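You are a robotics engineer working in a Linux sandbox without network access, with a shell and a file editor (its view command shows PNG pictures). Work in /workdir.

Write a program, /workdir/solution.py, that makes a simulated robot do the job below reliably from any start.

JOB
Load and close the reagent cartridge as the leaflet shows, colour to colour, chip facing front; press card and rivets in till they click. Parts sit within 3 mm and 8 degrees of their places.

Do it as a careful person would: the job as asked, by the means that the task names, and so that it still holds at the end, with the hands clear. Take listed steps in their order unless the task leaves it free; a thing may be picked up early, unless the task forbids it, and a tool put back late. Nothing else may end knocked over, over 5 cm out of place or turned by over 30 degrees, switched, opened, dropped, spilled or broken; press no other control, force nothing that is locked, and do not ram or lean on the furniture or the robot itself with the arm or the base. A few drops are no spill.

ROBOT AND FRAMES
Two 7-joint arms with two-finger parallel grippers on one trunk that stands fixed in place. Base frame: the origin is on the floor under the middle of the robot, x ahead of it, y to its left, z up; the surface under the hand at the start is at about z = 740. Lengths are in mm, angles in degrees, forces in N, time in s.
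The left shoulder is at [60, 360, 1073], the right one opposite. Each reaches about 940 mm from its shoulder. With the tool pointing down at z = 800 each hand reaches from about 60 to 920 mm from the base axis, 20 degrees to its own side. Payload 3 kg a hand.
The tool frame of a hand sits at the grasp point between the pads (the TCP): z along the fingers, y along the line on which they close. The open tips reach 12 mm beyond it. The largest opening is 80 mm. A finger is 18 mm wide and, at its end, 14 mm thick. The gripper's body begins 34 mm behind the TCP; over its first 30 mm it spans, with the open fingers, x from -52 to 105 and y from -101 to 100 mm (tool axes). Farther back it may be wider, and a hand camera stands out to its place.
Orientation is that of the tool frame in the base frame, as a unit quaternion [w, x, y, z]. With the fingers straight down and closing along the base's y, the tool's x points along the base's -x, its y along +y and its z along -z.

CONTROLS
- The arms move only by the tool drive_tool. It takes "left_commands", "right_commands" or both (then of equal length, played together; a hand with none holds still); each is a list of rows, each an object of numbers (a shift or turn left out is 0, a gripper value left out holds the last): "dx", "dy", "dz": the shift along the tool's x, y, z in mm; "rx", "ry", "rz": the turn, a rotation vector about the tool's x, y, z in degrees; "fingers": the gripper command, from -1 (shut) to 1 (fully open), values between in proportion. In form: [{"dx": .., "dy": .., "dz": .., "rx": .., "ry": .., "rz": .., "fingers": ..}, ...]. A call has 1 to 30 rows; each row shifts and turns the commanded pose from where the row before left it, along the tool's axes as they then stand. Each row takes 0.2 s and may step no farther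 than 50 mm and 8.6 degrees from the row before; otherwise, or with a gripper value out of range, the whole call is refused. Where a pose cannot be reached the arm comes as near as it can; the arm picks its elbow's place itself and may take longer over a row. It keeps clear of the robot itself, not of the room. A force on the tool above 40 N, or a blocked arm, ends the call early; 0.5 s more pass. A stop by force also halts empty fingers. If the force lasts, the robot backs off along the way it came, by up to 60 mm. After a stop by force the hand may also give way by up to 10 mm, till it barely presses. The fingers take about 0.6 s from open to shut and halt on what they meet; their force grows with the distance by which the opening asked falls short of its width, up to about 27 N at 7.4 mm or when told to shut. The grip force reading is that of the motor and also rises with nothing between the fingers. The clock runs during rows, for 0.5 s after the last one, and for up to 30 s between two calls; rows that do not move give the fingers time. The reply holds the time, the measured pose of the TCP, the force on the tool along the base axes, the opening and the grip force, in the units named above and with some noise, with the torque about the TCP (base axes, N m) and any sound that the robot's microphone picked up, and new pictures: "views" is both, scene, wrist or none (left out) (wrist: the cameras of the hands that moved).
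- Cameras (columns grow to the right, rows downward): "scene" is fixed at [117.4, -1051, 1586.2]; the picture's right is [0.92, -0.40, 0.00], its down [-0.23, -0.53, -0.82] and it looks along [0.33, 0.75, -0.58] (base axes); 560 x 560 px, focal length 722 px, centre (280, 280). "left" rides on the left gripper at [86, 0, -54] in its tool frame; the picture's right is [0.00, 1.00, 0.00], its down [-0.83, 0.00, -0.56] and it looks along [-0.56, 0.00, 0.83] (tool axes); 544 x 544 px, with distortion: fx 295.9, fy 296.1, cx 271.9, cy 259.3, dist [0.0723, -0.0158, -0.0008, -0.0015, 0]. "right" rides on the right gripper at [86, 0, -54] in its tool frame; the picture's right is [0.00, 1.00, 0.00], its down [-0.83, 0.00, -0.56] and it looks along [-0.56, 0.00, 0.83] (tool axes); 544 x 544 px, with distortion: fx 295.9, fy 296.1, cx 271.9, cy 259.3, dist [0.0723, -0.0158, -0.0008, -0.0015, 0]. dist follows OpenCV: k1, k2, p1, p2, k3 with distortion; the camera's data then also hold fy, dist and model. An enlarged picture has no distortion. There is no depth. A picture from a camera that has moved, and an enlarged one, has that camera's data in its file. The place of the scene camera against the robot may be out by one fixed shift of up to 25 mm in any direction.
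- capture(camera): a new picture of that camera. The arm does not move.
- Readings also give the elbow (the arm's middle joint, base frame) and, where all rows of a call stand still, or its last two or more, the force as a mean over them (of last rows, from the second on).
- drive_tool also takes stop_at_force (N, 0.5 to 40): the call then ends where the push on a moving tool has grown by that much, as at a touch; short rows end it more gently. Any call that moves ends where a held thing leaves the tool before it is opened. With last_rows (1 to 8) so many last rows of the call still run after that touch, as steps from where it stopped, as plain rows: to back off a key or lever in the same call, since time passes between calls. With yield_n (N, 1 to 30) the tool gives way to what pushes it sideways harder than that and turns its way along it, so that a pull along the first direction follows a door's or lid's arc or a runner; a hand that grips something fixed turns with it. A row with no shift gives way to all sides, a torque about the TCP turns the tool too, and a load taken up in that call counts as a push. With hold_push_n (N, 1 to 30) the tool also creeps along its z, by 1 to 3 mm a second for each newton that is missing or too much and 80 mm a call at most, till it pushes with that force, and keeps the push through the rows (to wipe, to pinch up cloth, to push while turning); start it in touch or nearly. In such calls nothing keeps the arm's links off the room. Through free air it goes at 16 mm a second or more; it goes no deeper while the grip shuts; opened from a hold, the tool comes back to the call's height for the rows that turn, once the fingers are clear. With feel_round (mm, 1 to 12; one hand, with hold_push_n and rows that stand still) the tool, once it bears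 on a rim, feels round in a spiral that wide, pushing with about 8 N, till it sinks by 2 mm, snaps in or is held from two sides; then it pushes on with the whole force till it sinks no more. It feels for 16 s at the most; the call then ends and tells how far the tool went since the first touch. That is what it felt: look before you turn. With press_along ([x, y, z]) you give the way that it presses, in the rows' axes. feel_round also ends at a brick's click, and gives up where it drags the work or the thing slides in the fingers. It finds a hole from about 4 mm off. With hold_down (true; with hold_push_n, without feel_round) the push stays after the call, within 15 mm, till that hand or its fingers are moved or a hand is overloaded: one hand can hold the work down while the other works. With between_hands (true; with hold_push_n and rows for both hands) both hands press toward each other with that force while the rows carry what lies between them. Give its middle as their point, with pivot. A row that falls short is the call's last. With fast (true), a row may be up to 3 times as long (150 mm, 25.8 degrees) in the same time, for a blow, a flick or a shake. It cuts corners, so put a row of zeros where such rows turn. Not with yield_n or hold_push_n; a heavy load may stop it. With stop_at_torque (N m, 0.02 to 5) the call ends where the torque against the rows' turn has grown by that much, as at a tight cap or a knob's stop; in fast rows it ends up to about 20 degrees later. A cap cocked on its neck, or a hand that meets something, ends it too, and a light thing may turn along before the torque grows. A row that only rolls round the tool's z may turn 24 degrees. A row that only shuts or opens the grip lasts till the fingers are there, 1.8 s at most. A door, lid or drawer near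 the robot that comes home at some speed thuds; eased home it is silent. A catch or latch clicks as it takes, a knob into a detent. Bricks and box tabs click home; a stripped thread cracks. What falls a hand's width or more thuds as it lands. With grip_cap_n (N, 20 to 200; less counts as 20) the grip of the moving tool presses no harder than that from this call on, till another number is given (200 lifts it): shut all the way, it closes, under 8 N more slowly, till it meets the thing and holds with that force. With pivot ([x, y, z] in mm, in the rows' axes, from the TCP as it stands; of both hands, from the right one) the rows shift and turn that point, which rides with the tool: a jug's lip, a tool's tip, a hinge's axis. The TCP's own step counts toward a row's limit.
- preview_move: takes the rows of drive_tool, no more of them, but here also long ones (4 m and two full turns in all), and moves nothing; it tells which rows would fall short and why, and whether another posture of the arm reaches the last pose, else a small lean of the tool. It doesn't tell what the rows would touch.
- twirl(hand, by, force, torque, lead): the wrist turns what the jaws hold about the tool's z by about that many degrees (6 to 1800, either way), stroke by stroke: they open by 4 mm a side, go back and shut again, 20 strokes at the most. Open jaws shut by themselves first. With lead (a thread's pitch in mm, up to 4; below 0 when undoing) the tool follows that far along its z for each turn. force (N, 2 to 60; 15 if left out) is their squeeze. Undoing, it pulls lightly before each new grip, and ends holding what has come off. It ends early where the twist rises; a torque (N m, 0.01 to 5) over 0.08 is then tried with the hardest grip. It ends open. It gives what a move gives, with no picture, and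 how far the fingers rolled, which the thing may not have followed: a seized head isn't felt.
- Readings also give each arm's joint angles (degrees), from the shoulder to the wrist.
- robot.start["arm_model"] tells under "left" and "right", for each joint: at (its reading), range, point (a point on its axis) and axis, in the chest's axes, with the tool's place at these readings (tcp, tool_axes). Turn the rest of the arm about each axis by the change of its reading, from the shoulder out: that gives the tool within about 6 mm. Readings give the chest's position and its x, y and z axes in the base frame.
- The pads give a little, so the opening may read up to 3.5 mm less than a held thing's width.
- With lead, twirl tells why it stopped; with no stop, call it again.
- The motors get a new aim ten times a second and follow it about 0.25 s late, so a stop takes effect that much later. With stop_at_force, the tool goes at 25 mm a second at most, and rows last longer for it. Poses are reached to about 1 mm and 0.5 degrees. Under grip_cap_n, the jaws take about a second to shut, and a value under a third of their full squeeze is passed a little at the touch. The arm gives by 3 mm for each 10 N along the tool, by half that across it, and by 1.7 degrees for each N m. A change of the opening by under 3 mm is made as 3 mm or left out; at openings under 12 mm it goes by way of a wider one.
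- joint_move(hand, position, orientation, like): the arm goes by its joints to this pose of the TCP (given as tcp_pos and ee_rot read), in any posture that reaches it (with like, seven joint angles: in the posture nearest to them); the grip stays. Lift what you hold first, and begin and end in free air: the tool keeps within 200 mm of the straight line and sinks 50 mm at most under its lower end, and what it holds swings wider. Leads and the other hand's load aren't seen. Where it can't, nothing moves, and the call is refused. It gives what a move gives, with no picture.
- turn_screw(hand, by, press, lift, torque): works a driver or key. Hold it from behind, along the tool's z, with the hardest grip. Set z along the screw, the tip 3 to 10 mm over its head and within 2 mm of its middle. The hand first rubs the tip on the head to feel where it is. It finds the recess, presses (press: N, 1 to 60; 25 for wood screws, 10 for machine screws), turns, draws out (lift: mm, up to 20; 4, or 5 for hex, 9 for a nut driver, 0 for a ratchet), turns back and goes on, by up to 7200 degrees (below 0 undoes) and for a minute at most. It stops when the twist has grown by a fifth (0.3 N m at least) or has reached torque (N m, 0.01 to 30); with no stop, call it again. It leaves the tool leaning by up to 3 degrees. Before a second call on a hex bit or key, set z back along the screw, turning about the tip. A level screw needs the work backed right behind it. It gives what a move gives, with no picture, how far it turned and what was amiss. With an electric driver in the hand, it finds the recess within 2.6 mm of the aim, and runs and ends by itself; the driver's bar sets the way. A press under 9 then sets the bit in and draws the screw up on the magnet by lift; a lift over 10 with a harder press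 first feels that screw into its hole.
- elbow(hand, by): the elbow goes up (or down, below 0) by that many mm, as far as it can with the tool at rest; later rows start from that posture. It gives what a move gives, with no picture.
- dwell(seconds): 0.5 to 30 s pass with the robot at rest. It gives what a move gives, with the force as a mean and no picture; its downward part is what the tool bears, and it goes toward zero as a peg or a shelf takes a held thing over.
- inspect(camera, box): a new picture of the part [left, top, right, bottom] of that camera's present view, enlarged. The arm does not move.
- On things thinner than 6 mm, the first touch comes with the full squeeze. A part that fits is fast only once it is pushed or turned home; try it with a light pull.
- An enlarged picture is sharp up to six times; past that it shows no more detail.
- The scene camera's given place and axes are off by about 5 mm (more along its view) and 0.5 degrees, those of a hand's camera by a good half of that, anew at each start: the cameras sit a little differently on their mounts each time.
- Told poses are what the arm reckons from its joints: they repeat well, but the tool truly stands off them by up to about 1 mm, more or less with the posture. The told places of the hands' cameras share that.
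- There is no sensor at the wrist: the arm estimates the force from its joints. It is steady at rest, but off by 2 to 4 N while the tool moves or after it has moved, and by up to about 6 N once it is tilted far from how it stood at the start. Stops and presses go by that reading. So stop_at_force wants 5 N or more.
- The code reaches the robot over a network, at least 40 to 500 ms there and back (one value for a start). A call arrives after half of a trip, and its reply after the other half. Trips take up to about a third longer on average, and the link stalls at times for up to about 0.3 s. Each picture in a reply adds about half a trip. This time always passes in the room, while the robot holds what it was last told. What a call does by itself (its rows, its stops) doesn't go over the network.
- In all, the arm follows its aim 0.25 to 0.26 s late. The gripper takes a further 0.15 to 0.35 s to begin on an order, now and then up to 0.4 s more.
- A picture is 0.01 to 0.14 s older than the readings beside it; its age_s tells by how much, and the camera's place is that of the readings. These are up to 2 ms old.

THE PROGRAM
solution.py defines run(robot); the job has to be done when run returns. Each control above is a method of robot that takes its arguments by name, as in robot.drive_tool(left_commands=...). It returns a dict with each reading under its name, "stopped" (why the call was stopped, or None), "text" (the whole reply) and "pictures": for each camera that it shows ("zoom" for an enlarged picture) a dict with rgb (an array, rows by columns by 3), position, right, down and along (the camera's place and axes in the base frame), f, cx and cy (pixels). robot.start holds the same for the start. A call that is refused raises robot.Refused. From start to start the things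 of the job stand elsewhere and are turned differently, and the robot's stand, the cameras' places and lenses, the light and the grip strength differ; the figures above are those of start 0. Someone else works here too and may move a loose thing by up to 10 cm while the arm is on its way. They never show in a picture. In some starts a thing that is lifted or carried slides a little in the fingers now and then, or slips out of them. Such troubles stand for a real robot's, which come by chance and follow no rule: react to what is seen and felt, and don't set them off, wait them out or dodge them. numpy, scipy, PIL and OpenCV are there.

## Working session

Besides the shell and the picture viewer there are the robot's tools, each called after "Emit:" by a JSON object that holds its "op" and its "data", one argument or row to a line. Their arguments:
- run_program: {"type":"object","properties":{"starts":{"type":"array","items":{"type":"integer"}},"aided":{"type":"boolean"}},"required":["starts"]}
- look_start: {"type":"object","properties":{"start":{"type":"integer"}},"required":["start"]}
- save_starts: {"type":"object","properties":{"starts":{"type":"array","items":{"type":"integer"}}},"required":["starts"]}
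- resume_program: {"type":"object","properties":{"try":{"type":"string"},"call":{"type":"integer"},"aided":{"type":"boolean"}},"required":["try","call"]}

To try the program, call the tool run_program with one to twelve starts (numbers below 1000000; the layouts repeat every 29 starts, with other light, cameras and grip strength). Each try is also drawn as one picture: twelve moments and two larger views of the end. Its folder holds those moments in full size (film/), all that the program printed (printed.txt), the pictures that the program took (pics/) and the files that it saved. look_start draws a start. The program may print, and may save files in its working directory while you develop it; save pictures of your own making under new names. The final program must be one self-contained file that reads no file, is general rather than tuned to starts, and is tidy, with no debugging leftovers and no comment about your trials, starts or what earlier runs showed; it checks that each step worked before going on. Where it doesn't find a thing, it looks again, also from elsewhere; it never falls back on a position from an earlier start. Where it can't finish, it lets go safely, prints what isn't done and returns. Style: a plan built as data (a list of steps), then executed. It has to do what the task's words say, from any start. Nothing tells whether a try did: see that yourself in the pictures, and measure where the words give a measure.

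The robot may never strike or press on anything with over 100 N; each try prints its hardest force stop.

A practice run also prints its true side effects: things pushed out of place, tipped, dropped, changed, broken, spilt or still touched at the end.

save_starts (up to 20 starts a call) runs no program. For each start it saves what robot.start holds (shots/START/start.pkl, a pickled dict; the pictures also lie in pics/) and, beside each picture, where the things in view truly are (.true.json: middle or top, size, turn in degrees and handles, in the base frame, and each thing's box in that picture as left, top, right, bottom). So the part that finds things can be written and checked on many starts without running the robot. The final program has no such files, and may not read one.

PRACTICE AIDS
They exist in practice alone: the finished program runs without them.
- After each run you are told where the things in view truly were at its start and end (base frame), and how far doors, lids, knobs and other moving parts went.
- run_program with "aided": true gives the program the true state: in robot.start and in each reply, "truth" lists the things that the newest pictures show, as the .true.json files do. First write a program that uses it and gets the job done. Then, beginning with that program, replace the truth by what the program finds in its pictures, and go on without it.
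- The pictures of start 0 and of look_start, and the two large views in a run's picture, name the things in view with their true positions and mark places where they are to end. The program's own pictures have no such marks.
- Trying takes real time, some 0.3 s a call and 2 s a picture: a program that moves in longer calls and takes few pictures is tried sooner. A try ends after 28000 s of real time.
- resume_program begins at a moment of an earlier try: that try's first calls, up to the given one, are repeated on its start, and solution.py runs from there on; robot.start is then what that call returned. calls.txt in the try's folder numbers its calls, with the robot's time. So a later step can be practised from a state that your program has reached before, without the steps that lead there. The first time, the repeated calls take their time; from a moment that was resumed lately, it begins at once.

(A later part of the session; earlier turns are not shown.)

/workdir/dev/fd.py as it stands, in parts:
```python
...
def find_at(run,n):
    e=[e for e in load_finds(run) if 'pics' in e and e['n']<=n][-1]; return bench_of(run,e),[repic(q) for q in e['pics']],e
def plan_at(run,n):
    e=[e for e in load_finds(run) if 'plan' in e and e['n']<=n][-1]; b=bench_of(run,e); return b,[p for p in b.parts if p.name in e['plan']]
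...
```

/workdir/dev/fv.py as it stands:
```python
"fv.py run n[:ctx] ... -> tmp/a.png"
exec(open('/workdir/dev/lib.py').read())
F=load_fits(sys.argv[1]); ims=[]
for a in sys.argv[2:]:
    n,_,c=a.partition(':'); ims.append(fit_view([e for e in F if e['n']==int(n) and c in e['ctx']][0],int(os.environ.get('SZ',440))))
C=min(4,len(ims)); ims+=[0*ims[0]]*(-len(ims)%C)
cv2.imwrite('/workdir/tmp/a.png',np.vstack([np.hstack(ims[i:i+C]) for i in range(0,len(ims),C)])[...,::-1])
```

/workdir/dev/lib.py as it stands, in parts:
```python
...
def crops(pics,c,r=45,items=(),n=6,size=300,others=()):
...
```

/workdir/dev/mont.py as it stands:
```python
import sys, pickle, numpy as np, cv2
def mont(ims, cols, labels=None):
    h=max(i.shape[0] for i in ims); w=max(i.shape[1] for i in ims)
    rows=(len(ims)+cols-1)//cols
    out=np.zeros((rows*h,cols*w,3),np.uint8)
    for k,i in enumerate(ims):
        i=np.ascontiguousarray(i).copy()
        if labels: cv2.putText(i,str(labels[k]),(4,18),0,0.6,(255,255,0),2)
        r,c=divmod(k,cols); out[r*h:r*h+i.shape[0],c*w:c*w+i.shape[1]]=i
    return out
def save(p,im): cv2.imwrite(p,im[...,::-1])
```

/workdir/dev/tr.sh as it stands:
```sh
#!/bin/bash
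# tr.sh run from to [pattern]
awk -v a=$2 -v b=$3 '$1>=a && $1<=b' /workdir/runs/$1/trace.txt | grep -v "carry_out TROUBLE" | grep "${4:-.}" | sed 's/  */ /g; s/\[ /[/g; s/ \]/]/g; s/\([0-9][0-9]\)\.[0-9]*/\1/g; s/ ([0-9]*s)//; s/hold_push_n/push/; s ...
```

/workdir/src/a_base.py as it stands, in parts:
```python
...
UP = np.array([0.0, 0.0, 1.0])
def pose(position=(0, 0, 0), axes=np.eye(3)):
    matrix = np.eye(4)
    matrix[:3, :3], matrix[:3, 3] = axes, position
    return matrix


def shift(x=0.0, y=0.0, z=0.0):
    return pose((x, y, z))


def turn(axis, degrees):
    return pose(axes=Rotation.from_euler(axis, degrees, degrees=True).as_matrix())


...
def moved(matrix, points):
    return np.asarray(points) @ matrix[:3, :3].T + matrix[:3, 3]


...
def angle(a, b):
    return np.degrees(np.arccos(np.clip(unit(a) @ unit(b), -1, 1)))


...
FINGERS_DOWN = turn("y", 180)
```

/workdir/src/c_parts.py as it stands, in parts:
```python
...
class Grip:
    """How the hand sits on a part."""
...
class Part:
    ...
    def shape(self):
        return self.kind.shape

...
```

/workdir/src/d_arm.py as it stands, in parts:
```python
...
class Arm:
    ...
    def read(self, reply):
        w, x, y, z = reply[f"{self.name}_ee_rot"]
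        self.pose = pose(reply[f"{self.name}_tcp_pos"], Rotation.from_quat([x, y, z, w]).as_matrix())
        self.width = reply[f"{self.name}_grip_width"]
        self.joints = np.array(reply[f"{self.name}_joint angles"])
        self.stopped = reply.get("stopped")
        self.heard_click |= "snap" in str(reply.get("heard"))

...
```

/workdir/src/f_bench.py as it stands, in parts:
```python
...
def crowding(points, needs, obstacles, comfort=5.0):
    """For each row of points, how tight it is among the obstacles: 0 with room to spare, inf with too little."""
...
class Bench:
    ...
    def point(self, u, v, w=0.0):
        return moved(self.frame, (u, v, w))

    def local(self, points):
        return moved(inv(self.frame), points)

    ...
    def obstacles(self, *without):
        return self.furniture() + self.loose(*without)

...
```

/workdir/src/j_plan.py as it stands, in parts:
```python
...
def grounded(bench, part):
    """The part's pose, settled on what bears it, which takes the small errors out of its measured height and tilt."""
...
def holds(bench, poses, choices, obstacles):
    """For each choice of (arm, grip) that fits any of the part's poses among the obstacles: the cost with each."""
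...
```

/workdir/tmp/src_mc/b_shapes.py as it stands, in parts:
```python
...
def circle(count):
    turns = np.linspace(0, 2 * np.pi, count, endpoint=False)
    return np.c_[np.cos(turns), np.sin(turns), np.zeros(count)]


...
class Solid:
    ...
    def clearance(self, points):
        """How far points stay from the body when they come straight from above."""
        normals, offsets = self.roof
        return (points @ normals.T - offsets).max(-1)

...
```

Emit:
{"op": "run_program", "data": {
  "starts": [38,39,19,52,25,37],
  "aided": true
}}

```text
start 38: the program ran to its end; ended at 2068 s after 844 calls; force stops 0; side effects: none; picture: runs/028_start38/film.png
truly, at the start (base frame, mm): red reagent vial middle [542.0, -425.0, 767.0], turned 56.0 degrees; orange reagent vial middle [570.0, -302.0, 777.0], turned -94.0 degrees; yellow reagent vial middle [696.0, -280.0, 775.0], turned -70.0 degrees; green reagent vial middle [603.0, -448.0, 767.0], turned -49.0 degrees; blue reagent vial middle [677.0, -241.0, 775.0], turned 59.0 degrees; purple reagent vial middle [662.0, -372.0, 775.0], turned -80.0 degrees; pink reagent vial middle [699.0, -325.0, 775.0], turned 169.0 degrees; brown reagent vial middle [612.0, -305.0, 777.0], turned -94.0 degrees; teal buffer tank middle [783.0, 270.0, 772.0], turned -19.0 degrees; black buffer tank middle [734.0, 120.0, 775.0], turned 104.0 degrees; cream buffer tank middle [542.0, 340.0, 767.0], turned 149.0 degrees; white pooled library tube middle [631.0, 88.0, 770.0], turned 103.0 degrees; cartridge cover middle [541.0, -75.0, 760.0], turned -94.0 degrees; green chip card middle [609.0, 185.0, 766.0], turned -94.0 degrees; push rivet middle [598.0, 316.0, 749.0], turned -39.0 degrees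; push rivet middle [611.0, 273.0, 749.0], turned -143.0 degrees
truly, at the end (base frame, mm): red reagent vial middle [710.0, -100.0, 780.0], turned 104.0 degrees; orange reagent vial middle [708.0, -129.0, 780.0], turned -3.0 degrees; yellow reagent vial middle [705.0, -156.0, 780.0], turned 52.0 degrees; green reagent vial middle [704.0, -184.0, 780.0], turned 16.0 degrees; blue reagent vial middle [656.0, -97.0, 780.0], turned -28.0 degrees; purple reagent vial middle [654.0, -124.0, 780.0], turned -20.0 degrees; pink reagent vial middle [652.0, -152.0, 780.0], turned 40.0 degrees; brown reagent vial middle [649.0, -180.0, 780.0], turned -44.0 degrees; teal buffer tank middle [705.0, 6.0, 780.0], turned -94.0 degrees; black buffer tank middle [702.0, -28.0, 780.0], turned 85.0 degrees; cream buffer tank middle [700.0, -62.0, 780.0], turned 85.0 degrees; white pooled library tube middle [655.0, 4.0, 785.0], turned -23.0 degrees; cartridge cover middle [683.0, -86.0, 821.0], turned -95.0 degrees; green chip card middle [649.0, -42.0, 786.0], turned -94.0 degrees; push rivet middle [647.0, -205.0, 813.0], turned -38.0 degrees; push rivet middle [702.0, -209.0, 813.0], turned -92.0 degrees
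Done: find the cartridge.
Done: find the parts.
Done: clear the space behind the cartridge.
Trying again: a move was stopped: the held thing left the tool.
Trying again: a move was stopped: the held thing left the tool.
Done: load the tanks.
Done: load the back row of vials.
Trying again: a move was stopped: the held thing left the tool.
Trying again: a move was stopped in row 8 (right hand): the held thing left the tool.
Trying again: a move was stopped: the held thing left the tool.
Trying again: a move was stopped in row 13 (right hand): the held thing left the tool.
Done: load the front row of vials.
Trying again: a move was stopped: the held thing left the tool.
Trying again: a move was stopped: the held thing left the tool.
Done: press in the card and load the tube.
Done: check the load.
Trying again: a move was stopped: the held thing left the tool.
Done: put on the cover.
Trying again: a move was stopped: the held thing left the tool.
Trying again: a move was stopped: the held thing left the tool.
Trying again: the fingers met something on their way to the front left rivet.
Trying again: a move was stopped: the held thing left the tool.
Done: press in the rivets.
Done: check the cover and the rivets.
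Done: take the hands away.

start 39: the program ran to its end; ended at 1365 s after 591 calls; force stops 0; side effects: none; picture: runs/028_start39/film.png
truly, at the start (base frame, mm): red reagent vial middle [615.0, -377.0, 767.0], turned -79.0 degrees; orange reagent vial middle [608.0, -247.0, 777.0], turned -90.0 degrees; yellow reagent vial middle [769.0, -206.0, 775.0], turned -105.0 degrees; green reagent vial middle [695.0, -391.0, 767.0], turned 45.0 degrees; blue reagent vial middle [608.0, -205.0, 777.0], turned -90.0 degrees; purple reagent vial middle [756.0, -264.0, 775.0], turned -47.0 degrees; pink reagent vial middle [576.0, -403.0, 767.0], turned 114.0 degrees; brown reagent vial middle [712.0, -246.0, 775.0], turned 8.0 degrees; teal buffer tank middle [661.0, 312.0, 775.0], turned 58.0 degrees; black buffer tank middle [754.0, 158.0, 775.0], turned 43.0 degrees; cream buffer tank middle [577.0, 396.0, 767.0], turned 96.0 degrees; white pooled library tube middle [636.0, 176.0, 770.0], turned -46.0 degrees; cartridge cover middle [560.0, -23.0, 760.0], turned -90.0 degrees; green chip card middle [605.0, 242.0, 766.0], turned -90.0 degrees; push rivet middle [510.0, 360.0, 749.0], turned 14.0 degrees; push rivet middle [576.0, 348.0, 748.0], turned -92.0 degrees
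truly, at the end (base frame, mm): red reagent vial middle [731.0, -33.0, 780.0], turned -84.0 degrees; orange reagent vial middle [731.0, -61.0, 780.0], turned -120.0 degrees; yellow reagent vial middle [731.0, -89.0, 780.0], turned -125.0 degrees; green reagent vial middle [732.0, -117.0, 780.0], turned 75.0 degrees; blue reagent vial middle [676.0, -33.0, 780.0], turned -106.0 degrees; purple reagent vial middle [677.0, -62.0, 780.0], turned -112.0 degrees; pink reagent vial middle [677.0, -89.0, 780.0], turned 100.0 degrees; brown reagent vial middle [677.0, -118.0, 780.0], turned 7.0 degrees; teal buffer tank middle [717.0, 73.0, 780.0], turned -89.0 degrees; black buffer tank middle [717.0, 39.0, 780.0], turned -89.0 degrees; cream buffer tank middle [717.0, 5.0, 780.0], turned 90.0 degrees; white pooled library tube middle [667.0, 67.0, 785.0], turned 7.0 degrees; cartridge cover middle [704.0, -21.0, 821.0], turned -90.0 degrees; green chip card middle [665.0, 21.0, 786.0], turned -89.0 degrees; push rivet middle [732.0, -142.0, 813.0], turned -104.0 degrees; push rivet middle [742.0, 100.0, 813.0], turned -168.0 degrees
Done: find the cartridge.
Done: find the parts.
Done: clear the space behind the cartridge.
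Done: load the tanks.
Trying again: a move was stopped: the held thing left the tool.
Done: load the back row of vials.
Trying again: a move was stopped: the held thing left the tool.
Done: load the front row of vials.
Trying again: a move was stopped: the held thing left the tool.
Done: press in the card and load the tube.
Done: check the load.
Trying again: a move was stopped: the held thing left the tool.
Trying again: the cover does not show where it should be.
Done: put on the cover.
Trying again: a move was stopped: the held thing left the tool.
Trying again: a move was stopped: the held thing left the tool.
Done: press in the rivets.
Done: check the cover and the rivets.
Done: take the hands away.

start 19: the program ran to its end; ended at 1787 s after 815 calls; force stops 0; side effects: none; picture: runs/028_start19/film.png
truly, at the start (base frame, mm): red reagent vial middle [635.0, -333.0, 775.0], turned -30.0 degrees; orange reagent vial middle [543.0, -291.0, 777.0], turned -97.0 degrees; yellow reagent vial middle [681.0, -269.0, 775.0], turned 58.0 degrees; green reagent vial middle [573.0, -440.0, 767.0], turned -26.0 degrees; blue reagent vial middle [701.0, -309.0, 775.0], turned -20.0 degrees; purple reagent vial middle [452.0, -433.0, 767.0], turned -165.0 degrees; pink reagent vial middle [608.0, -385.0, 775.0], turned 123.0 degrees; brown reagent vial middle [638.0, -236.0, 775.0], turned -20.0 degrees; teal buffer tank middle [557.0, 333.0, 767.0], turned 129.0 degrees; black buffer tank middle [768.0, 123.0, 775.0], turned 173.0 degrees; cream buffer tank middle [731.0, 280.0, 772.0], turned -147.0 degrees; white pooled library tube middle [615.0, 109.0, 770.0], turned 1.0 degrees; cartridge cover middle [524.0, -63.0, 760.0],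 turned -97.0 degrees; green chip card middle [602.0, 194.0, 766.0], turned -97.0 degrees; push rivet middle [605.0, 326.0, 749.0], turned -85.0 degrees; push rivet middle [668.0, 294.0, 748.0], turned 147.0 degrees
truly, at the end (base frame, mm): red reagent vial middle [691.0, -95.0, 780.0], turned 139.0 degrees; orange reagent vial middle [688.0, -123.0, 780.0], turned -83.0 degrees; yellow reagent vial middle [684.0, -151.0, 780.0], turned 83.0 degrees; green reagent vial middle [681.0, -178.0, 780.0], turned -15.0 degrees; blue reagent vial middle [637.0, -88.0, 780.0], turned -9.0 degrees; purple reagent vial middle [634.0, -116.0, 780.0], turned 106.0 degrees; pink reagent vial middle [631.0, -144.0, 780.0], turned -55.0 degrees; brown reagent vial middle [628.0, -172.0, 780.0], turned -29.0 degrees; teal buffer tank middle [690.0, 12.0, 780.0], turned 84.0 degrees; black buffer tank middle [686.0, -22.0, 780.0], turned 83.0 degrees; cream buffer tank middle [682.0, -55.0, 780.0], turned 83.0 degrees; white pooled library tube middle [640.0, 12.0, 785.0], turned -29.0 degrees; cartridge cover middle [666.0, -79.0, 821.0], turned -97.0 degrees; green chip card middle [633.0, -33.0, 786.0], turned 83.0 degrees; push rivet middle [623.0, -196.0, 813.0], turned 113.0 degrees; push rivet middle [679.0, -203.0, 813.0], turned -85.0 degrees
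Done: find the cartridge.
Done: find the parts.
Done: clear the space behind the cartridge.
Trying again: a move was stopped: the held thing left the tool.
Done: load the tanks.
Trying again: a move was stopped: the held thing left the tool.
Trying again: a move was stopped: the held thing left the tool.
Done: load the back row of vials.
Trying again: a move was stopped: the held thing left the tool.
Done: load the front row of vials.
Trying again: a move was stopped: the held thing left the tool.
Trying again: a move was stopped: the held thing left the tool.
Done: press in the card and load the tube.
Done: check the load.
Done: put on the cover.
Trying again: a move was stopped: the held thing left the tool.
Trying again: a move was stopped in row 22 (left hand): the held thing left the tool.
Done: press in the rivets.
Done: check the cover and the rivets.
Done: take the hands away.

start 52: the program ran to its end; ended at 1512 s after 692 calls; force stops 0; side effects: none; picture: runs/028_start52/film.png
truly, at the start (base frame, mm): red reagent vial middle [650.0, -302.0, 775.0], turned -2.0 degrees; orange reagent vial middle [678.0, -196.0, 775.0], turned -149.0 degrees; yellow reagent vial middle [644.0, -192.0, 775.0], turned -169.0 degrees; green reagent vial middle [645.0, -367.0, 775.0], turned 121.0 degrees; blue reagent vial middle [730.0, -233.0, 775.0], turned -10.0 degrees; purple reagent vial middle [710.0, -300.0, 775.0], turned -172.0 degrees; pink reagent vial middle [528.0, -425.0, 767.0], turned -153.0 degrees; brown reagent vial middle [662.0, -263.0, 775.0], turned 175.0 degrees; teal buffer tank middle [658.0, 348.0, 767.0], turned -167.0 degrees; black buffer tank middle [659.0, 170.0, 775.0], turned -129.0 degrees; cream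 buffer tank middle [665.0, 243.0, 775.0], turned 54.0 degrees; white pooled library tube middle [583.0, 100.0, 770.0], turned 97.0 degrees; cartridge cover middle [500.0, -77.0, 760.0], turned -110.0 degrees; green chip card middle [578.0, 233.0, 766.0], turned -91.0 degrees; push rivet middle [734.0, 259.0, 757.0], turned -46.0 degrees; push rivet middle [552.0, 339.0, 749.0], turned -26.0 degrees
truly, at the end (base frame, mm): red reagent vial middle [696.0, -47.0, 780.0], turned 27.0 degrees; orange reagent vial middle [695.0, -75.0, 780.0], turned -48.0 degrees; yellow reagent vial middle [695.0, -103.0, 780.0], turned -164.0 degrees; green reagent vial middle [694.0, -131.0, 780.0], turned 115.0 degrees; blue reagent vial middle [642.0, -46.0, 780.0], turned 57.0 degrees; purple reagent vial middle [641.0, -74.0, 780.0], turned -148.0 degrees; pink reagent vial middle [641.0, -102.0, 780.0], turned -121.0 degrees; brown reagent vial middle [640.0, -129.0, 780.0], turned 111.0 degrees; teal buffer tank middle [685.0, 59.0, 780.0], turned 89.0 degrees; black buffer tank middle [684.0, 25.0, 780.0], turned -91.0 degrees; cream buffer tank middle [683.0, -9.0, 780.0], turned -91.0 degrees; white pooled library tube middle [635.0, 55.0, 785.0], turned -44.0 degrees; cartridge cover middle [669.0, -35.0, 821.0], turned -91.0 degrees; green chip card middle [632.0, 8.0, 786.0], turned -91.0 degrees; push rivet middle [631.0, 87.0, 813.0], turned 154.0 degrees; push rivet middle [639.0, -155.0, 813.0], turned -163.0 degrees
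Done: find the cartridge.
Done: find the parts.
Done: clear the space behind the cartridge.
Trying again: a move was stopped: the held thing left the tool.
Done: load the tanks.
Trying again: a move was stopped: the held thing left the tool.
Trying again: the blue vial has shifted.
Done: load the back row of vials.
Trying again: a move was stopped in row 13 (right hand): the held thing left the tool.
Done: load the front row of vials.
Trying again: a move was stopped: the held thing left the tool.
Done: press in the card and load the tube.
Done: check the load.
Trying again: a move was stopped: the held thing left the tool.
Done: put on the cover.
Trying again: a move was stopped: the held thing left the tool.
Trying again: a move was stopped: the held thing left the tool.
Done: press in the rivets.
Done: check the cover and the rivets.
Done: take the hands away.

start 25: the program ran to its end; ended at 1125 s after 551 calls; force stops 0; side effects: none; picture: runs/028_start25/film.png
truly, at the start (base frame, mm): red reagent vial middle [685.0, -433.0, 767.0], turned 18.0 degrees; orange reagent vial middle [674.0, -247.0, 775.0], turned -142.0 degrees; yellow reagent vial middle [631.0, -242.0, 777.0], turned -93.0 degrees; green reagent vial middle [615.0, -416.0, 767.0], turned 36.0 degrees; blue reagent vial middle [722.0, -234.0, 775.0], turned 114.0 degrees; purple reagent vial middle [720.0, -352.0, 775.0], turned -27.0 degrees; pink reagent vial middle [527.0, -448.0, 767.0], turned -163.0 degrees; brown reagent vial middle [629.0, -284.0, 777.0], turned -93.0 degrees; teal buffer tank middle [810.0, 274.0, 772.0], turned -93.0 degrees; black buffer tank middle [783.0, 116.0, 775.0], turned 66.0 degrees; cream buffer tank middle [571.0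, 318.0, 754.0], turned -75.0 degrees; white pooled library tube middle [641.0, 90.0, 770.0], turned -101.0 degrees; cartridge cover middle [551.0, -56.0, 760.0], turned -93.0 degrees; green chip card middle [610.0, 207.0, 766.0], turned -93.0 degrees; push rivet middle [643.0, 193.0, 757.0], turned -17.0 degrees; push rivet middle [694.0, 208.0, 757.0], turned 120.0 degrees
truly, at the end (base frame, mm): red reagent vial middle [720.0, -75.0, 780.0], turned 33.0 degrees; orange reagent vial middle [718.0, -103.0, 780.0], turned -6.0 degrees; yellow reagent vial middle [717.0, -131.0, 780.0], turned 72.0 degrees; green reagent vial middle [716.0, -159.0, 780.0], turned -142.0 degrees; blue reagent vial middle [666.0, -73.0, 780.0], turned 113.0 degrees; purple reagent vial middle [665.0, -101.0, 780.0], turned -16.0 degrees; pink reagent vial middle [663.0, -129.0, 780.0], turned 34.0 degrees; brown reagent vial middle [662.0, -157.0, 780.0], turned -16.0 degrees; teal buffer tank middle [712.0, 31.0, 780.0], turned -93.0 degrees; black buffer tank middle [711.0, -3.0, 780.0], turned 87.0 degrees; cream buffer tank middle [708.0, -37.0, 780.0], turned 87.0 degrees; white pooled library tube middle [662.0, 28.0, 785.0], turned 142.0 degrees; cartridge cover middle [693.0, -62.0, 821.0], turned -93.0 degrees; green chip card middle [658.0, -18.0, 786.0], turned -93.0 degrees; push rivet middle [716.0, -184.0, 813.0], turned -110.0 degrees; push rivet middle [659.0, 61.0, 813.0], turned 72.0 degrees
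Done: find the cartridge.
Done: find the parts.
Done: clear the space behind the cartridge.
Done: load the tanks.
Trying again: a move was stopped: the held thing left the tool.
Done: load the back row of vials.
Done: load the front row of vials.
Trying again: a move was stopped: the held thing left the tool.
Trying again: a move was stopped: the held thing left the tool.
Done: press in the card and load the tube.
Done: check the load.
Trying again: a move was stopped: the held thing left the tool.
Trying again: a move was stopped: the held thing left the tool.
Done: put on the cover.
Trying again: the back left rivet does not show where it should be.
Trying again: a move was stopped: the held thing left the tool.
Done: press in the rivets.
Done: check the cover and the rivets.
Done: take the hands away.

start 37: the program ran to its end; ended at 4275 s after 1661 calls; force stops 1, the hardest at 50 N; side effects: none; picture: runs/028_start37/film.png
truly, at the start (base frame, mm): red reagent vial middle [513.0, -737.0, 775.0], turned 57.0 degrees; orange reagent vial middle [629.0, -622.0, 775.0], turned -125.0 degrees; yellow reagent vial middle [695.0, -668.0, 775.0], turned 40.0 degrees; green reagent vial middle [531.0, -860.0, 767.0], turned -55.0 degrees; blue reagent vial middle [627.0, -673.0, 775.0], turned -62.0 degrees; purple reagent vial middle [648.0, -721.0, 775.0], turned -33.0 degrees; pink reagent vial middle [584.0, -813.0, 767.0], turned 78.0 degrees; brown reagent vial middle [587.0, -684.0, 777.0], turned -92.0 degrees; teal buffer tank middle [598.0, -73.0, 767.0], turned 100.0 degrees; black buffer tank middle [765.0, -177.0, 772.0], turned 72.0 degrees; cream buffer tank middle [709.0, -67.0, 767.0], turned 19.0 degrees; white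 pooled library tube middle [596.0, -310.0, 770.0], turned -13.0 degrees; cartridge cover middle [508.0, -456.0, 760.0], turned -92.0 degrees; green chip card middle [566.0, -193.0, 766.0], turned -92.0 degrees; push rivet middle [672.0, -156.0, 756.0], turned 24.0 degrees; push rivet middle [516.0, -100.0, 748.0], turned -120.0 degrees
truly, at the end (base frame, mm): red reagent vial middle [678.0, -475.0, 780.0], turned 128.0 degrees; orange reagent vial middle [677.0, -503.0, 780.0], turned -169.0 degrees; yellow reagent vial middle [676.0, -531.0, 780.0], turned 101.0 degrees; green reagent vial middle [675.0, -559.0, 780.0], turned 16.0 degrees; blue reagent vial middle [624.0, -473.0, 780.0], turned -46.0 degrees; purple reagent vial middle [623.0, -501.0, 780.0], turned 57.0 degrees; pink reagent vial middle [579.0, -591.0, 757.0], turned 4.0 degrees; brown reagent vial middle [620.0, -556.0, 780.0], turned 44.0 degrees; teal buffer tank middle [669.0, -368.0, 780.0], turned 88.0 degrees; black buffer tank middle [666.0, -403.0, 793.0], turned 88.0 degrees; cream buffer tank middle [667.0, -436.0, 780.0], turned -92.0 degrees; white pooled library tube middle [619.0, -372.0, 785.0], turned -176.0 degrees; cartridge cover middle [468.0, -564.0, 769.0], turned -39.0 degrees; green chip card middle [569.0, -191.0, 770.0], turned -90.0 degrees; push rivet middle [619.0, -581.0, 813.0], turned 24.0 degrees; push rivet middle [616.0, -339.0, 813.0], turned 58.0 degrees
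cream tank should be between them.
Trying again: a move was stopped: the held thing left the tool.
FAILED the black tank is nowhere to be seen
Done: load the tanks.
Done: load the back row of vials.
Trying again: a move was stopped: the held thing left the tool.
Trying again: no grip fits on the pink vial.
Trying again: no grip fits on the pink vial.
Trying again: no grip fits on the pink vial.
Trying again: no grip fits on the pink vial.
Trying again: no grip fits on the pink vial.
Trying again: no grip fits on the pink vial.
Trying again: no grip fits on the pink vial.
Trying again: no grip fits on the pink vial.
Trying again: no grip fits on the pink vial.
Trying again: no grip fits on the pink vial.
Trying again: no grip fits on the pink vial.
Trying again: no grip fits on the pink vial.
Trying again: no grip fits on the pink vial.
Trying again: no grip fits on the pink vial.
Trying again: no grip fits on the pink vial.
Trying again: no grip fits on the pink vial.
Trying again: no grip fits on the pink vial.
Trying again: no grip fits on the pink vial.
Trying again: no grip fits on the pink vial.
Trying again: no grip fits on the pink vial.
Trying again: no grip fits on the pink vial.
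Trying again: no grip fits on the pink vial.
FAILED the pink vial is nowhere to be seen
Done: load the front row of vials.
Trying again: a move was stopped: the held thing left the tool.
Trying again: no grip fits on the chip card.
FAILED the chip card is nowhere to be seen
Done: press in the card and load the tube.
Done: check the load.
Trying again: the right hand cannot reach its place.
Trying again: the right hand cannot reach its place.
Trying again: the right hand cannot reach its place.
Trying again: the right hand cannot reach its place.
Trying again: a move was stopped: the held thing left the tool.
Trying again: the right hand cannot reach its place.
Trying again: a move was stopped in row 5 (right hand): the force on the tool passed its limit at 50 N (the readings are from after the stop).
Trying again: a move was stopped: the held thing left the tool.
FAILED the cover is nowhere to be seen
Done: put on the cover.
Trying again: a move was stopped: the held thing left the tool.
Trying again: a move was stopped: the held thing left the tool.
Trying again: a move was stopped: the held thing left the tool.
Trying again: the back right rivet does not show where it should be.
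Done: press in the rivets.
Done: check the cover and the rivets.
Done: take the hands away.
```

```bash
cd /workdir && W=160 dev/tr.sh 028_start19 0 900 | awk '/MOVE chip/{f=1} f' | awk '/MOVE cover/{exit} {print}' | grep -i "card\|sure\|PRESS\|lower T\|push_in\|misfit" | head -50
```

```text
 501 MOVE chip card right c0.9 grip 1 tilt 1 0 from [-265 -95 0.] t0.9 SEAT
 504 fit spot_check CARD shown 0.86 q 0.94 [0.6 0. -0.] [-0.1 -0. -0.6]
 509 DROP chip card 1/17 [-239 -109 46]
 515 find_parts 2 pics; [(chip card, [-260 -98 -0.9] t2.4)] doubt [chip card]
 519 sure [(6, 0.45), (5, 0.44), (0, 0.41), (-3, 0.37)]
 519 MOVE chip card left c1.0 grip 0 tilt 0 0 from [-260 -97 1.1] t0.0 SEAT
 525 fit spot_check CARD shown 0.85 q 0.61 [-0.4 1.5 0.] [0. 0. 2.5]
 532 grip card [-2.4 0.2 1.] [-0.4 -19 -0.] q 0.51 0.51 0.67 0.53 0.48 0.55 0.41 0.43 0.50 0.44
 534 grip card [-0.1 0.1 -0.1] [-0.1 -0.1 -0.1] q 0.75
 534 fit measure_seat CARTRIDGE shown 0.14 q 0.79 [-0.3 -0.2 -0.1] [-0. 0. 0.2]
 536 lower True err [0.7 0.9 3.2] w 3.9
 537 . [push_in] {push: 16} [-43 -37 53] F [-2.0, 1.6, 11] w 3.9 
 538 . [push_in] {push: 24} [-42 -37 49] F [-6.4, 2.1, 22] w 4.0 
 539 . [push_in] {push: 30} [-42 -37 49] F [-9.1, 4.7, 30] w 4.0 
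 544 fit spot_check CARD shown 0.59 q 0.86 [-0.1 0.6 0.3] [-0.4 0. -0.3]
 544 misfit [1.7 5.3 0.4]
 544 PRESS chip card
 547 fit spot_check CARD shown 0.62 q 0.66 [-1.5 0.8 -1.7] [-1.1 -0.3 -1.1]
 550 . [push_in] {push: 16} [-45 -34 68] F [-1.8, 3.1, 14] w 0.0 
 551 . [push_in] {push: 24} [-45 -34 68] F [-4.5, 5.5, 23] w 0.0 
 552 . [push_in] {push: 30} [-45 -34 68] F [-4.3, 5.2, 29] w 0.0 
 556 fit spot_check CARD shown 0.55 q 0.81 [0.4 0.2 0.] [-0.3 0.6 0.4]
 556 misfit [3.2 0. 1.9] True
 582 fit measure_seat CARTRIDGE shown 0.27 q 0.92 [-0.2 -0.1 -0.1] [-0. 0. 0.2]
 584 lower True err [-0.4 0.2 0.3] w 12
 588 misfit [0.2 0.2 0.4]
```

```bash
cd /workdir && export OMP_NUM_THREADS=1 OPENBLAS_NUM_THREADS=1; SZ=330 python3 dev/fv.py 028_start19 504 525 532 534:grip 544 547 556; dev/tr.sh 028_start19 588 620 inspect | cut -c1-300; W=400 dev/tr.sh 028_start19 588 620 inspect | cut -c150-
```

```text
 594 fit inspect_seats TUBE shown 2.22 q 0.58 [-0.2 0.6 0.1] [-0.1 0.5 -0.1]
 594 inspect [0.1 -0. 1.3] [0.1 0.1 0.5] [0.3 0.8 0.3] [1.1 1. 1.6] [1.1 0.8 1.9] [1.2 0.9 2.2] [0.4 0.8 1.7] [0.4 1.2 0.7] [0.5 1. 0.4] [0.2 0.9 0.6]

] [0.5 1. 1.] [0.7 -1.1 1.3] [0.4 0.6 0.4]
```

View /workdir/tmp/a.png

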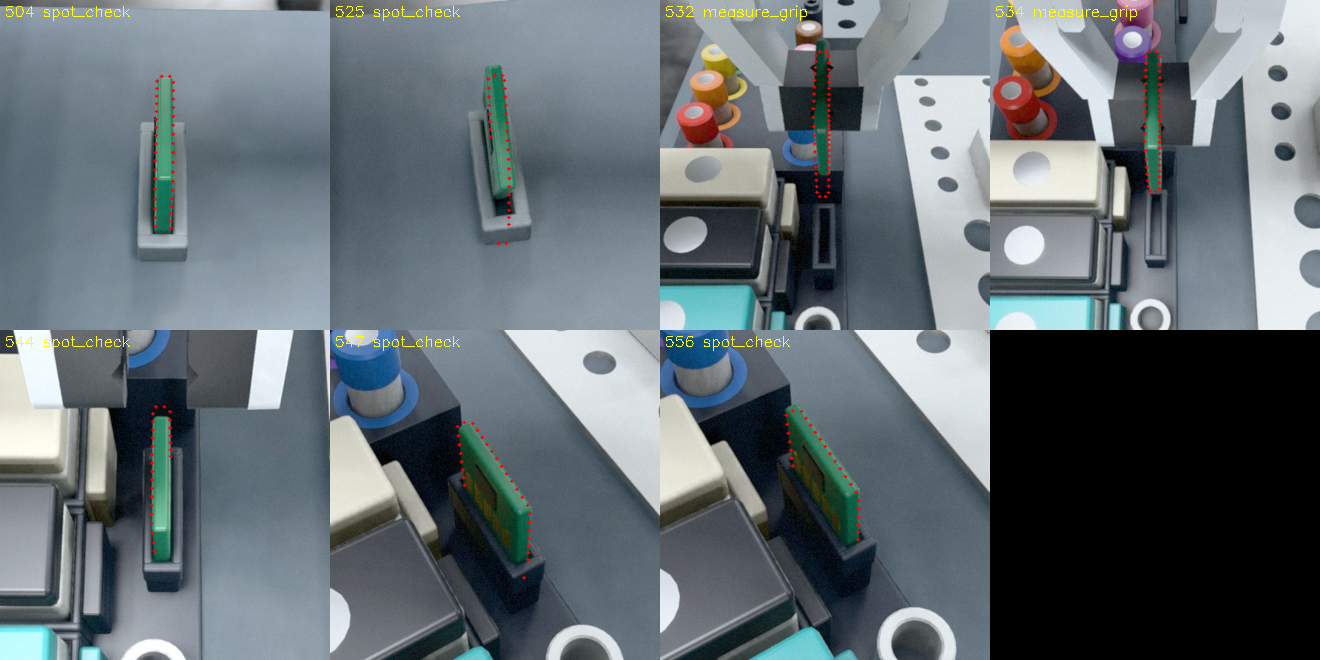

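```bash
cd /workdir && W=140 dev/tr.sh 028_start37 0 330 | grep -v "unwind\|calibrate\|measure_seat" | sed -n 3,48p
```

```text
 77 sure [(43, 0.73), (38, 0.75), (34, 0.87), (33, 0.86)]
 77 MOVE teal tank right c0.8 grip 0 tilt 0 0 from [-387 -67 -7.8] t0.0 SEAT
 80 fit spot_check TANK shown 1.00 q 0.94 [-0.4 -0.4 -0.3] [0. -0. 0.1]
 86 grip tank [-0.3 0. 0.2] [-0.1 0.5 -0.1] q 0.85
 88 lower True err [-0.5 0.1 0.5] w 56
 92 fit spot_check TANK shown 0.76 q 0.91 [-0.1 0.1 -0.4] [0.1 -1.1 -0.1]
 92 misfit [0.2 -0.1 1.1]
 92 MOVE black tank right c0.8 grip 0 tilt 9 0 from [-290 99 -3.2] t9.4 SEAT
 95 fit spot_check TANK shown 1.00 q 0.71 [-0.5 0.3 0.1] [-1.1 -1.5 1.]
 100 DROP black tank 14/19 [-59 14 105]
 100 aim TROUBLE a move was stopped: the held thing left the tool
 106 find_parts 2 pics; [(black tank, None)] doubt []
 122 find_parts 10 pics; [(black tank, None)] doubt []
 170 find_parts 34 pics; [(black tank, None)] doubt []
 219 find_parts 34 pics; [(black tank, None)] doubt []
 219 MOVE cream tank right c1.2 grip 0 tilt 0 0 from [-397 44 -7.9] t0.0 SEAT
 223 fit spot_check TANK shown 1.00 q 0.96 [0.2 0.4 -0.4] [-0. 0.1 -0.1]
 227 pick TROUBLE the fingers are 0 mm apart where the cream tank should be between them
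 227 pick TROUBLE the fingers are 0 mm apart where the cream tank should be between them
 237 find_parts 4 pics; [(black tank, None), (cream tank, [-481 61 -8.7] t0.3)] doubt []
 269 find_parts 20 pics; [(black tank, None)] doubt []
 317 find_parts 34 pics; [(black tank, None)] doubt []
```

```bash
cd /workdir && export OMP_NUM_THREADS=1 OPENBLAS_NUM_THREADS=1; W=150 dev/tr.sh 028_start37 330 1500 "pink\|card\|cover\|SHORT\|TROUBLE\|REFUSED" | grep -v "no grip fits on the pink" | sed 's/(black tank, None), //; s/(pink vial, [^)]*),* *//' | grep -v "pics; \[\]" | uniq -f1 | head -60; cat > tmp/q.py <<'E'
exec(open('/workdir/dev/lib.py').read())
b,pics,e=find_at('028_start37',122)
cv2.imwrite('tmp/a.png',np.hstack(crops(pics,b.point(-60,14,50),55,n=5,size=240))[...,::-1])
print([t for t in e['truth'][-1][1] if 'black' in t[0]])
E
python3 tmp/q.py
```

```text
 376 aim TROUBLE a move was stopped: the held thing left the tool
 743 MOVE pink vial right c0.6 grip 0 tilt 0 0 from [352 -53 -7.7] t0.0 SEAT
 751 DROP pink vial 11/21 [129 -62 74]
 751 aim TROUBLE a move was stopped: the held thing left the tool
 857 FAILED the pink vial is nowhere to be seen
 857 MOVE chip card right c0.5 grip 1 tilt 0 0 from [-266 -94 0.] t0.4 SEAT
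 865 DROP chip card 1/17 [-242 -89 45]
 865 aim TROUBLE a move was stopped: the held thing left the tool
 871 find_parts 2 pics; [(chip card, [-265 -94 34] t179)] doubt [chip card]
 890 DRAG chip card right c17 [-264 -94 36] t179 [-338 -124 36] t179
 900 find_parts 2 pics; [(chip card, None)] doubt []
 916 find_parts 10 pics; [(chip card, None)] doubt []
 964 find_parts 34 pics; [(chip card, None)] doubt []
1019 find_parts 2 pics; [(chip card, [-263 -91 23] t177)] doubt [chip card]
1023 next_move TROUBLE no grip fits on the chip card
1031 find_parts 2 pics; [(black tank, [-281 -200 59] t174), (chip card, None)] doubt [black tank]
1051 find_parts 10 pics; [(chip card, None)] doubt []
1099 find_parts 34 pics; [(chip card, None)] doubt []
1150 FAILED the chip card is nowhere to be seen
1157 MOVE cover right c1.7 grip 1 tilt 0 0 from [-0.4 -142 0.1] t0.0 SEAT
1166 aim TROUBLE the right hand cannot reach its place
1169 . [recover] {} [4.1 -142 16] F [-1.1, 0.0, 0.7] w 14 touch
1175 find_parts 2 pics; [(chip card, None), (cover, [-0.1 -142 0.1] t0.1)] doubt []
1175 MOVE cover right c2.0 grip 3 tilt 0 0 from [-0.1 -142 0.1] t0.0 SEAT
1184 aim TROUBLE the right hand cannot reach its place
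1187 . [recover] {} [18 -141 17] F [-1.4, 0.8, 3.0] w 54 touch
1193 find_parts 2 pics; [(chip card, None), (cover, [0.5 -141 0.1] t0.1)] doubt []
1193 MOVE cover right c2.3 grip 0 tilt 0 0 from [0.5 -141 0.1] t0.0 SEAT
1202 aim TROUBLE the right hand cannot reach its place
1205 . [recover] {} [4.6 -141 17] F [-0.8, 1.2, 2.3] w 14 touch
1211 find_parts 2 pics; [(chip card, None), (cover, [-0. -141 0.] t0.1)] doubt []
1211 MOVE cover right c2.5 grip 3 tilt 0 0 from [0. -141 0.1] t0.0 SEAT
1221 aim TROUBLE the right hand cannot reach its place
1224 . [recover] {} [19 -140 17] F [-0.3, 0.7, -0.8] w 54 touch
1230 find_parts 2 pics; [(chip card, None), (cover, [0.6 -141 0.1] t0.1)] doubt []
1230 MOVE cover right c3.1 grip 2 tilt 0 0 from [0.6 -141 0.1] t0.0 SEAT
1239 DROP cover 3/15 [1.4 -120 52]
1239 aim TROUBLE a move was stopped: the held thing left the tool
1245 find_parts 2 pics; [(chip card, None), (cover, [1.5 -127 0.3] t0.1)] doubt []
1245 MOVE cover right c3.7 grip 2 tilt 0 0 from [1.5 -127 0.1] t0.0 SEAT
1255 aim TROUBLE the right hand cannot reach its place
1258 . [recover] {} [19 -127 17] F [-0.5, 0.5, -0.8] w 54 touch
1264 find_parts 2 pics; [(chip card, None), (cover, [1.8 -128 0.1] t0.1)] doubt []
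1264 MOVE cover right c4.0 grip 3 tilt 0 0 from [1.8 -128 0.1] t0.0 SEAT
1274 grip cover [0. -0.5 0.1] [-0.4 -13 -1.1] q 0.13 0.28 0.70 0.13 0.37 0.41 0.20 0.14 0.14 0.24
1276 aim TROUBLE a move was stopped in row 5 (right hand): the force on the tool passed its limit at 50 N (the readings are from after the stop)
1278 . [recover] {} [20 -127 20] F [-0.7, -0.4, 0.6] w 53 touch
1284 find_parts 2 pics; [(chip card, None), (cover, [2.1 -130 -0.] t0.1)] doubt []
1284 MOVE cover right c4.0 grip 3 tilt 0 0 from [2.1 -130 0.1] t0.0 SEAT
1292 DROP cover 11/15 [-0. -0.2 88]
1292 aim TROUBLE a move was stopped: the held thing left the tool
1298 find_parts 2 pics; [(chip card, None), (cover, None)] doubt []
1314 find_parts 10 pics; [(chip card, None), (cover, None)] doubt []
1364 find_parts 34 pics; [(chip card, None), (cover, None)] doubt []
1415 find_parts 34 pics; [(chip card, [-268 -87 1.] t7.6), (cover, None)] doubt [chip card]
1419 FAILED the cover is nowhere to be seen
1430 aim TROUBLE a move was stopped: the held thing left the tool
1436 find_parts 2 pics; [(cover, None), (back left rivet, [-156 11 6.1] t79)] doubt []
1444 aim TROUBLE a move was stopped: the held thing left the tool
1450 find_parts 2 pics; [(cover, None), (front right rivet, [-164 -49 8.3] t89)] doubt []
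[('black buffer tank', [667.0, -403.0, 793.0])]
```

View /workdir/tmp/a.png

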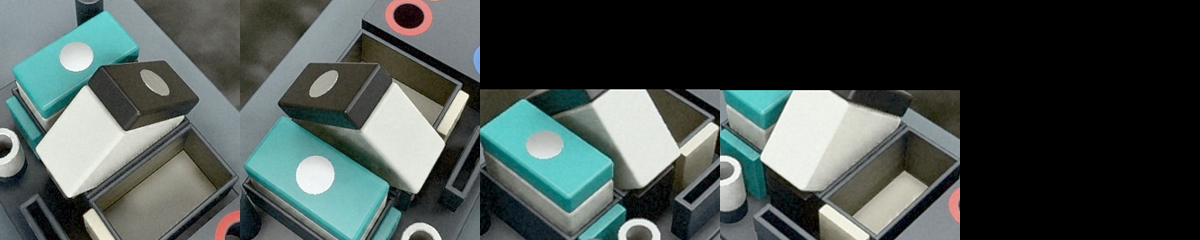

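```bash
cd /workdir && export OMP_NUM_THREADS=1 OPENBLAS_NUM_THREADS=1; for r in runs/02[3-8]*; do r=${r#runs/}; W=200 dev/tr.sh $r 0 3000 "\] {.*left the tool\|find_parts" | grep -A1 "left the tool" | grep find_parts | sed "s/.*pics; //; s/doubt.*//; s/[a-z]* [a-z]* rivet/rivet/" | tr '\n' ' '; done; echo; cat > tmp/q.py <<'E'
exec(open('/workdir/dev/lib.py').read())
def whydrag(bench,part):
    b=bench; start, obstacles = grounded(bench, part), bench.obstacles(part)
    points = moved(start, part.shape.skin)
    top = points[points[:, 2] > points[:, 2].max() - 1].mean(0); print(b.local(top),b.local(start[:3,3]),angle(start[:3,2],UP))
    cl=np.array([o.clearance(points).min() for o in obstacles]); print('inside',[(b.local(obstacles[k].centre).round(),cl[k].round(1)) for k in np.argsort(cl)[:3]])
    ways = np.concatenate([length * circle(16) @ bench.frame[:3, :3].T for length in (16, 32)])
    print(np.isfinite(sum(crowding(points + share * ways[:, None], -2.0, obstacles) for share in np.arange(1, 6) / 5)).astype(int))
    spot = inv(start) @ pose(top, bench.frame[:3, :3])
    tips=[Grip(spot @ turn("z", yaw) @ turn("y", lean) @ FINGERS_DOWN @ shift(-x, -y, -12), 0) for lean,x in [(0, 0), (0, -7), (0, 7), (12, -9), (25, -9), (45, -9), (65, -9), (-25, 9)] for y in (0,-10,10) for yaw in np.arange(0,360,22.5)]
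    print('tips',len(holds(bench, start[None], list(itertools.product(bench.hands, tips)), obstacles)))
b,ps=plan_at('028_start37',800); whydrag(b,ps[0])
E
python3 tmp/q.py; sed -n '2,12p' tmp/q.py >> dev/fd.py
```

```text
[(rivet, [-64 -205 9.] t90)]  [(rivet, [111 -143 9.1] t89)]  [(black tank, None)]  [(chip card, [-94 19 63] t89)]  [(chip card, [-41 -36 30] t1.3)]  [(teal tank, [-390 -91 -8.6] t0.2)]  [(black tank, [-208 88 5.] t89)]  [(rivet, [55 -116 7.8] t89)]  [(black tank, None)]  [(yellow vial, [153 43 0.2] t0.1)]  [(pink vial, [192 -151 7.8] t88)]  [(pink vial, [185 -160 7.5] t88)]  [(rivet, [-48 -195 8.7] t90)]  [(purple vial, [191 -19 7.6] t89)]  [(chip card, [-212 -91 1.8] t89)]  [(rivet, [134 -107 9.6] t90)]  [(chip card, [-416 -199 -6.8] t85)]  [(rivet, [-155 -107 6.8] t90)]  [(chip card, None)]  [(pink vial, [238 -22 7.8] t88)]  [(cream tank, [-200 29 11] t88)]  [(red vial, [53 -104 0.3] t0.1)]  [(cover, [-9.2 -117 0.2] t0.1)]  [(pink vial, [341 -94 0.3] t88)]  [(rivet, [18 -154 24] t179)]  [(rivet, [47 -156 7.2] t89)]  [(library tube, [-89 -36 15] t0.8)]  [(rivet, [-298 35 8.5] t89)]  [(rivet, [-155 -251 -1.3] t90), (back right rivet, [-50 -176 8.3] t90)]  [(rivet, [-319 -8.5 25] t179)]  [(black tank, [-209 33 -3.2] t0.2)]  [(pink vial, [225 8.9 7.8] t88)]  [(pink vial, [84 -82 8.3] t89)]  [(brown vial, [252 24 0.2] t0.1)]  
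[113.57 -81.47  17.98] [155.91 -56.61   8.13] 88.64408420392839
inside [(array([245., -76.,  10.]), np.float64(-0.3)), (array([ -0., -72.,  -4.]), np.float64(0.0)), (array([  -1., -142.,    2.]), np.float64(0.5))]
[0 0 0 0 0 0 0 0 0 0 0 0 0 0 0 0 0 0 0 0 0 0 0 0 0 0 0 0 0 0 0 0]
tips 146awk: fatal: cannot open file `/workdir/runs/024_start11/trace.txt' for reading: No such file or directory
```

```bash
cd /workdir && export OMP_NUM_THREADS=1 OPENBLAS_NUM_THREADS=1; python3 - <<'E'
import glob,re,collections
D=collections.defaultdict(list)
for f in sorted(glob.glob('runs/02[3-8]*/trace.txt')):
    q=[]
    for l in open(f):
        if 'doubt [' in l: q=eval(l.split('doubt ')[1])
        if ' sure ' in l and q:
            v=eval(l.split('sure')[1].replace('np.float64','')); D[q.pop(0).split()[-1]].append((v[0][1],v[0][0]-v[1][0],f[6:-10].replace('_start','_')+':'+l.split()[0]))
for k,v in D.items(): v.sort(); print(k,len(v),'med',v[len(v)//2][0],v[:9],'ties',[x for x in v if x[1]<8][:12])
E
sed -n 75,170p src/e_vision.py
```

```text
card 67 med 0.78 [(0.45, 0, '28_37:1023'), (0.45, 1, '28_19:519'), (0.49, 3, '28_37:1419'), (0.54, 4, '23_18:295'), (0.56, 3, '23_18:266'), (0.57, 1, '23_18:356'), (0.58, 3, '23_18:406'), (0.59, 2, '23_18:391'), (0.6, 3, '23_18:376')] ties [(0.45, 0, '28_37:1023'), (0.45, 1, '28_19:519'), (0.49, 3, '28_37:1419'), (0.54, 4, '23_18:295'), (0.56, 3, '23_18:266'), (0.57, 1, '23_18:356'), (0.58, 3, '23_18:406'), (0.59, 2, '23_18:391'), (0.6, 3, '23_18:376'), (0.61, 1, '23_18:326'), (0.63, 1, '25_6:330'), (0.64, 2, '23_18:341')]
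tank 8 med 0.88 [(0.35, 5, '28_37:1035'), (0.81, 44, '26_19:79'), (0.83, 50, '23_14:150'), (0.87, 57, '25_13:80'), (0.88, 44, '28_19:225'), (0.91, 64, '23_28:284'), (0.91, 67, '23_28:511'), (0.92, 62, '23_28:344')] ties [(0.35, 5, '28_37:1035')]
        before, middle, after = (sample(self.tones, lines + side * along) for side in (-1, 0, 1))
        profile = (before + middle + after) / 3
        slope = norm(profile[:, 4:] - profile[:, :-4], axis=2) / (4 * stride)
        slant = norm(after - before, axis=2)[:, 2:-2] / (2 * max(1, 0.35 * scale))
        peaks = (slope[:, 1:-1] >= slope[:, 2:]) & (slope[:, 1:-1] > slope[:, :-2])
        sharp = np.maximum(slope - 0.7 * slant - np.percentile(slope, 10, axis=1)[:, None] * (count > 8), 0)[:, 1:-1]
        clear = sharp ** 2 / (sharp ** 2 + (1.5 * self.grain) ** 2)
        merit = peaks * clear * (1 + 0.15 * np.log1p(sharp / self.grain))

        rows = np.arange(len(points))
        blurred = cv2.GaussianBlur(merit.astype("f4"), (0, 1), max(1.0, count / 6), borderType=cv2.BORDER_CONSTANT)
        grid = np.linspace(-count, count, 15)
        shifts = np.array([(x, y) for x in grid for y in grid if x * x + y * y <= count ** 2])
        places = np.rint(across @ shifts.T).astype(int).clip(-count, count)
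        votes = blurred[rows[:, None], places + count].sum(0) * (1 - 0.2 * (shifts ** 2).sum(1) / count ** 2)
        window = np.exp(-0.5 * ((steps[3:-3] - places[:, [votes.argmax()]]) / max(2.0, count / 3)) ** 2)
        best = (merit * window).argmax(1)
        left, top, right = (slope[rows, best + side] for side in (0, 1, 2))
        fine = np.clip(0.5 * (left - right) / np.minimum(left - 2 * top + right, -1e-6), -0.5, 0.5)
        return (best - count + fine) * stride * stretch, (peaks * clear)[rows, best]

    def outline(self, shape, matrix, others):
        """The part of a shape's outline that this picture can show."""
        points, normals, owners = shape.outline(matrix, self.eye)
        seen = self.shows(points)
        seen[seen] = ~hidden(points[seen], self.eye, others + self.fingers)
        return points[seen], normals[seen], owners[seen]


def robust_solve(rows, offsets, weights, tolerances, information, pull):
    """Least squares with a prior, in which stray edges count little."""
    change = np.zeros(rows.shape[1])
    for slack in (6, 3, 1.5, 1, 1):
        misfit = (rows @ change - offsets) / (slack * tolerances)
        weight = weights / (1 + misfit ** 2) ** 2 / (2 * tolerances) ** 2
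        change = np.linalg.solve(rows.T @ (weight[:, None] * rows) + information, rows.T @ (weight * offsets) + pull)
    return change


def pose_change(start, end, pivot):
    """The small shift and turn that take the start to the end, about a point that rides with them."""
    turned_by = np.radians(rotation_vector(end[:3, :3] @ start[:3, :3].T))
    return np.r_[moved(end, pivot) - moved(start, pivot), turned_by]


def spread(shifts, turns, axes=np.eye(3)):
    """The information matrix of a pose that is known to so many mm along and degrees about the axes."""
    both = np.kron(np.eye(2), axes)
    return both @ np.diag(np.r_[shifts, np.radians(turns)] ** -2.0) @ both.T


@dataclass
class Fit:
    """A fitted pose; for each picture, the share of the outline that it can show and the share of that found."""
    pose: np.ndarray
    shown: np.ndarray
    found: np.ndarray
    evidence: float      # outline points that were found, less those that were missed

    @property
    def quality(self):
        return float(self.found @ self.shown / (self.shown.sum() + 0.1))


def fit(shape, guess, pictures, prior, others=(), reaches=(4, 2, 1, 0.6), slack=0.4, pivot=None, anchor=None):
    """Lay a shape on the edges of the pictures. Each picture may be out of place by about slack."""
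    pivot = shape.centre if pivot is None else pivot
    anchor = guess if anchor is None else anchor
    current, drifts = guess, np.zeros((len(pictures), 3))
    information = np.eye(6 + drifts.size) / slack ** 2
    information[:6, :6] = prior
    shown, found = np.zeros((2, len(pictures)))
    for reach in reaches:
        centre, pieces = moved(current, pivot), []
        shown[:] = found[:] = 0
        for index, picture in enumerate(pictures):
            points, normals, _ = picture.outline(shape, shift(*drifts[index]) @ current, list(others))
            if len(points) < 6:
                continue
            offsets, clear = picture.find_edges(points, normals, reach)
            rows = np.zeros((len(points), len(information)))
            rows[:, :3] = rows[:, 6 + 3 * index:9 + 3 * index] = normals
            rows[:, 3:6] = np.cross(points - centre, normals)
            tolerance = np.hypot(0.2 + reach / 8, 0.4 / picture.project(centre)[1])
            pieces.append((rows, offsets, clear, np.full(len(points), tolerance), np.full(len(points), index)))
        if not pieces:
            break
        rows, offsets, clear, tolerances, source = map(np.concatenate, zip(*pieces))
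        pull = -information @ np.r_[pose_change(anchor, current, pivot), drifts.ravel()]
        change = robust_solve(rows, offsets, clear, tolerances, information, pull)
        current, drifts = nudged(current, change[:6], centre), drifts + change[6:].reshape(-1, 3)
        agreement = clear * np.exp(-0.5 * ((rows @ change - offsets) / tolerances) ** 2)
        shown = np.bincount(source, minlength=len(pictures)).astype(float)
        found = np.bincount(source, agreement, len(pictures)) / np.maximum(shown, 1)
    whole = [max(len(shape.outline(current, picture.eye)[0]), 1) for picture in pictures]
    return Fit(current, shown / whole, found, float(shown @ (found - 0.4)))
```

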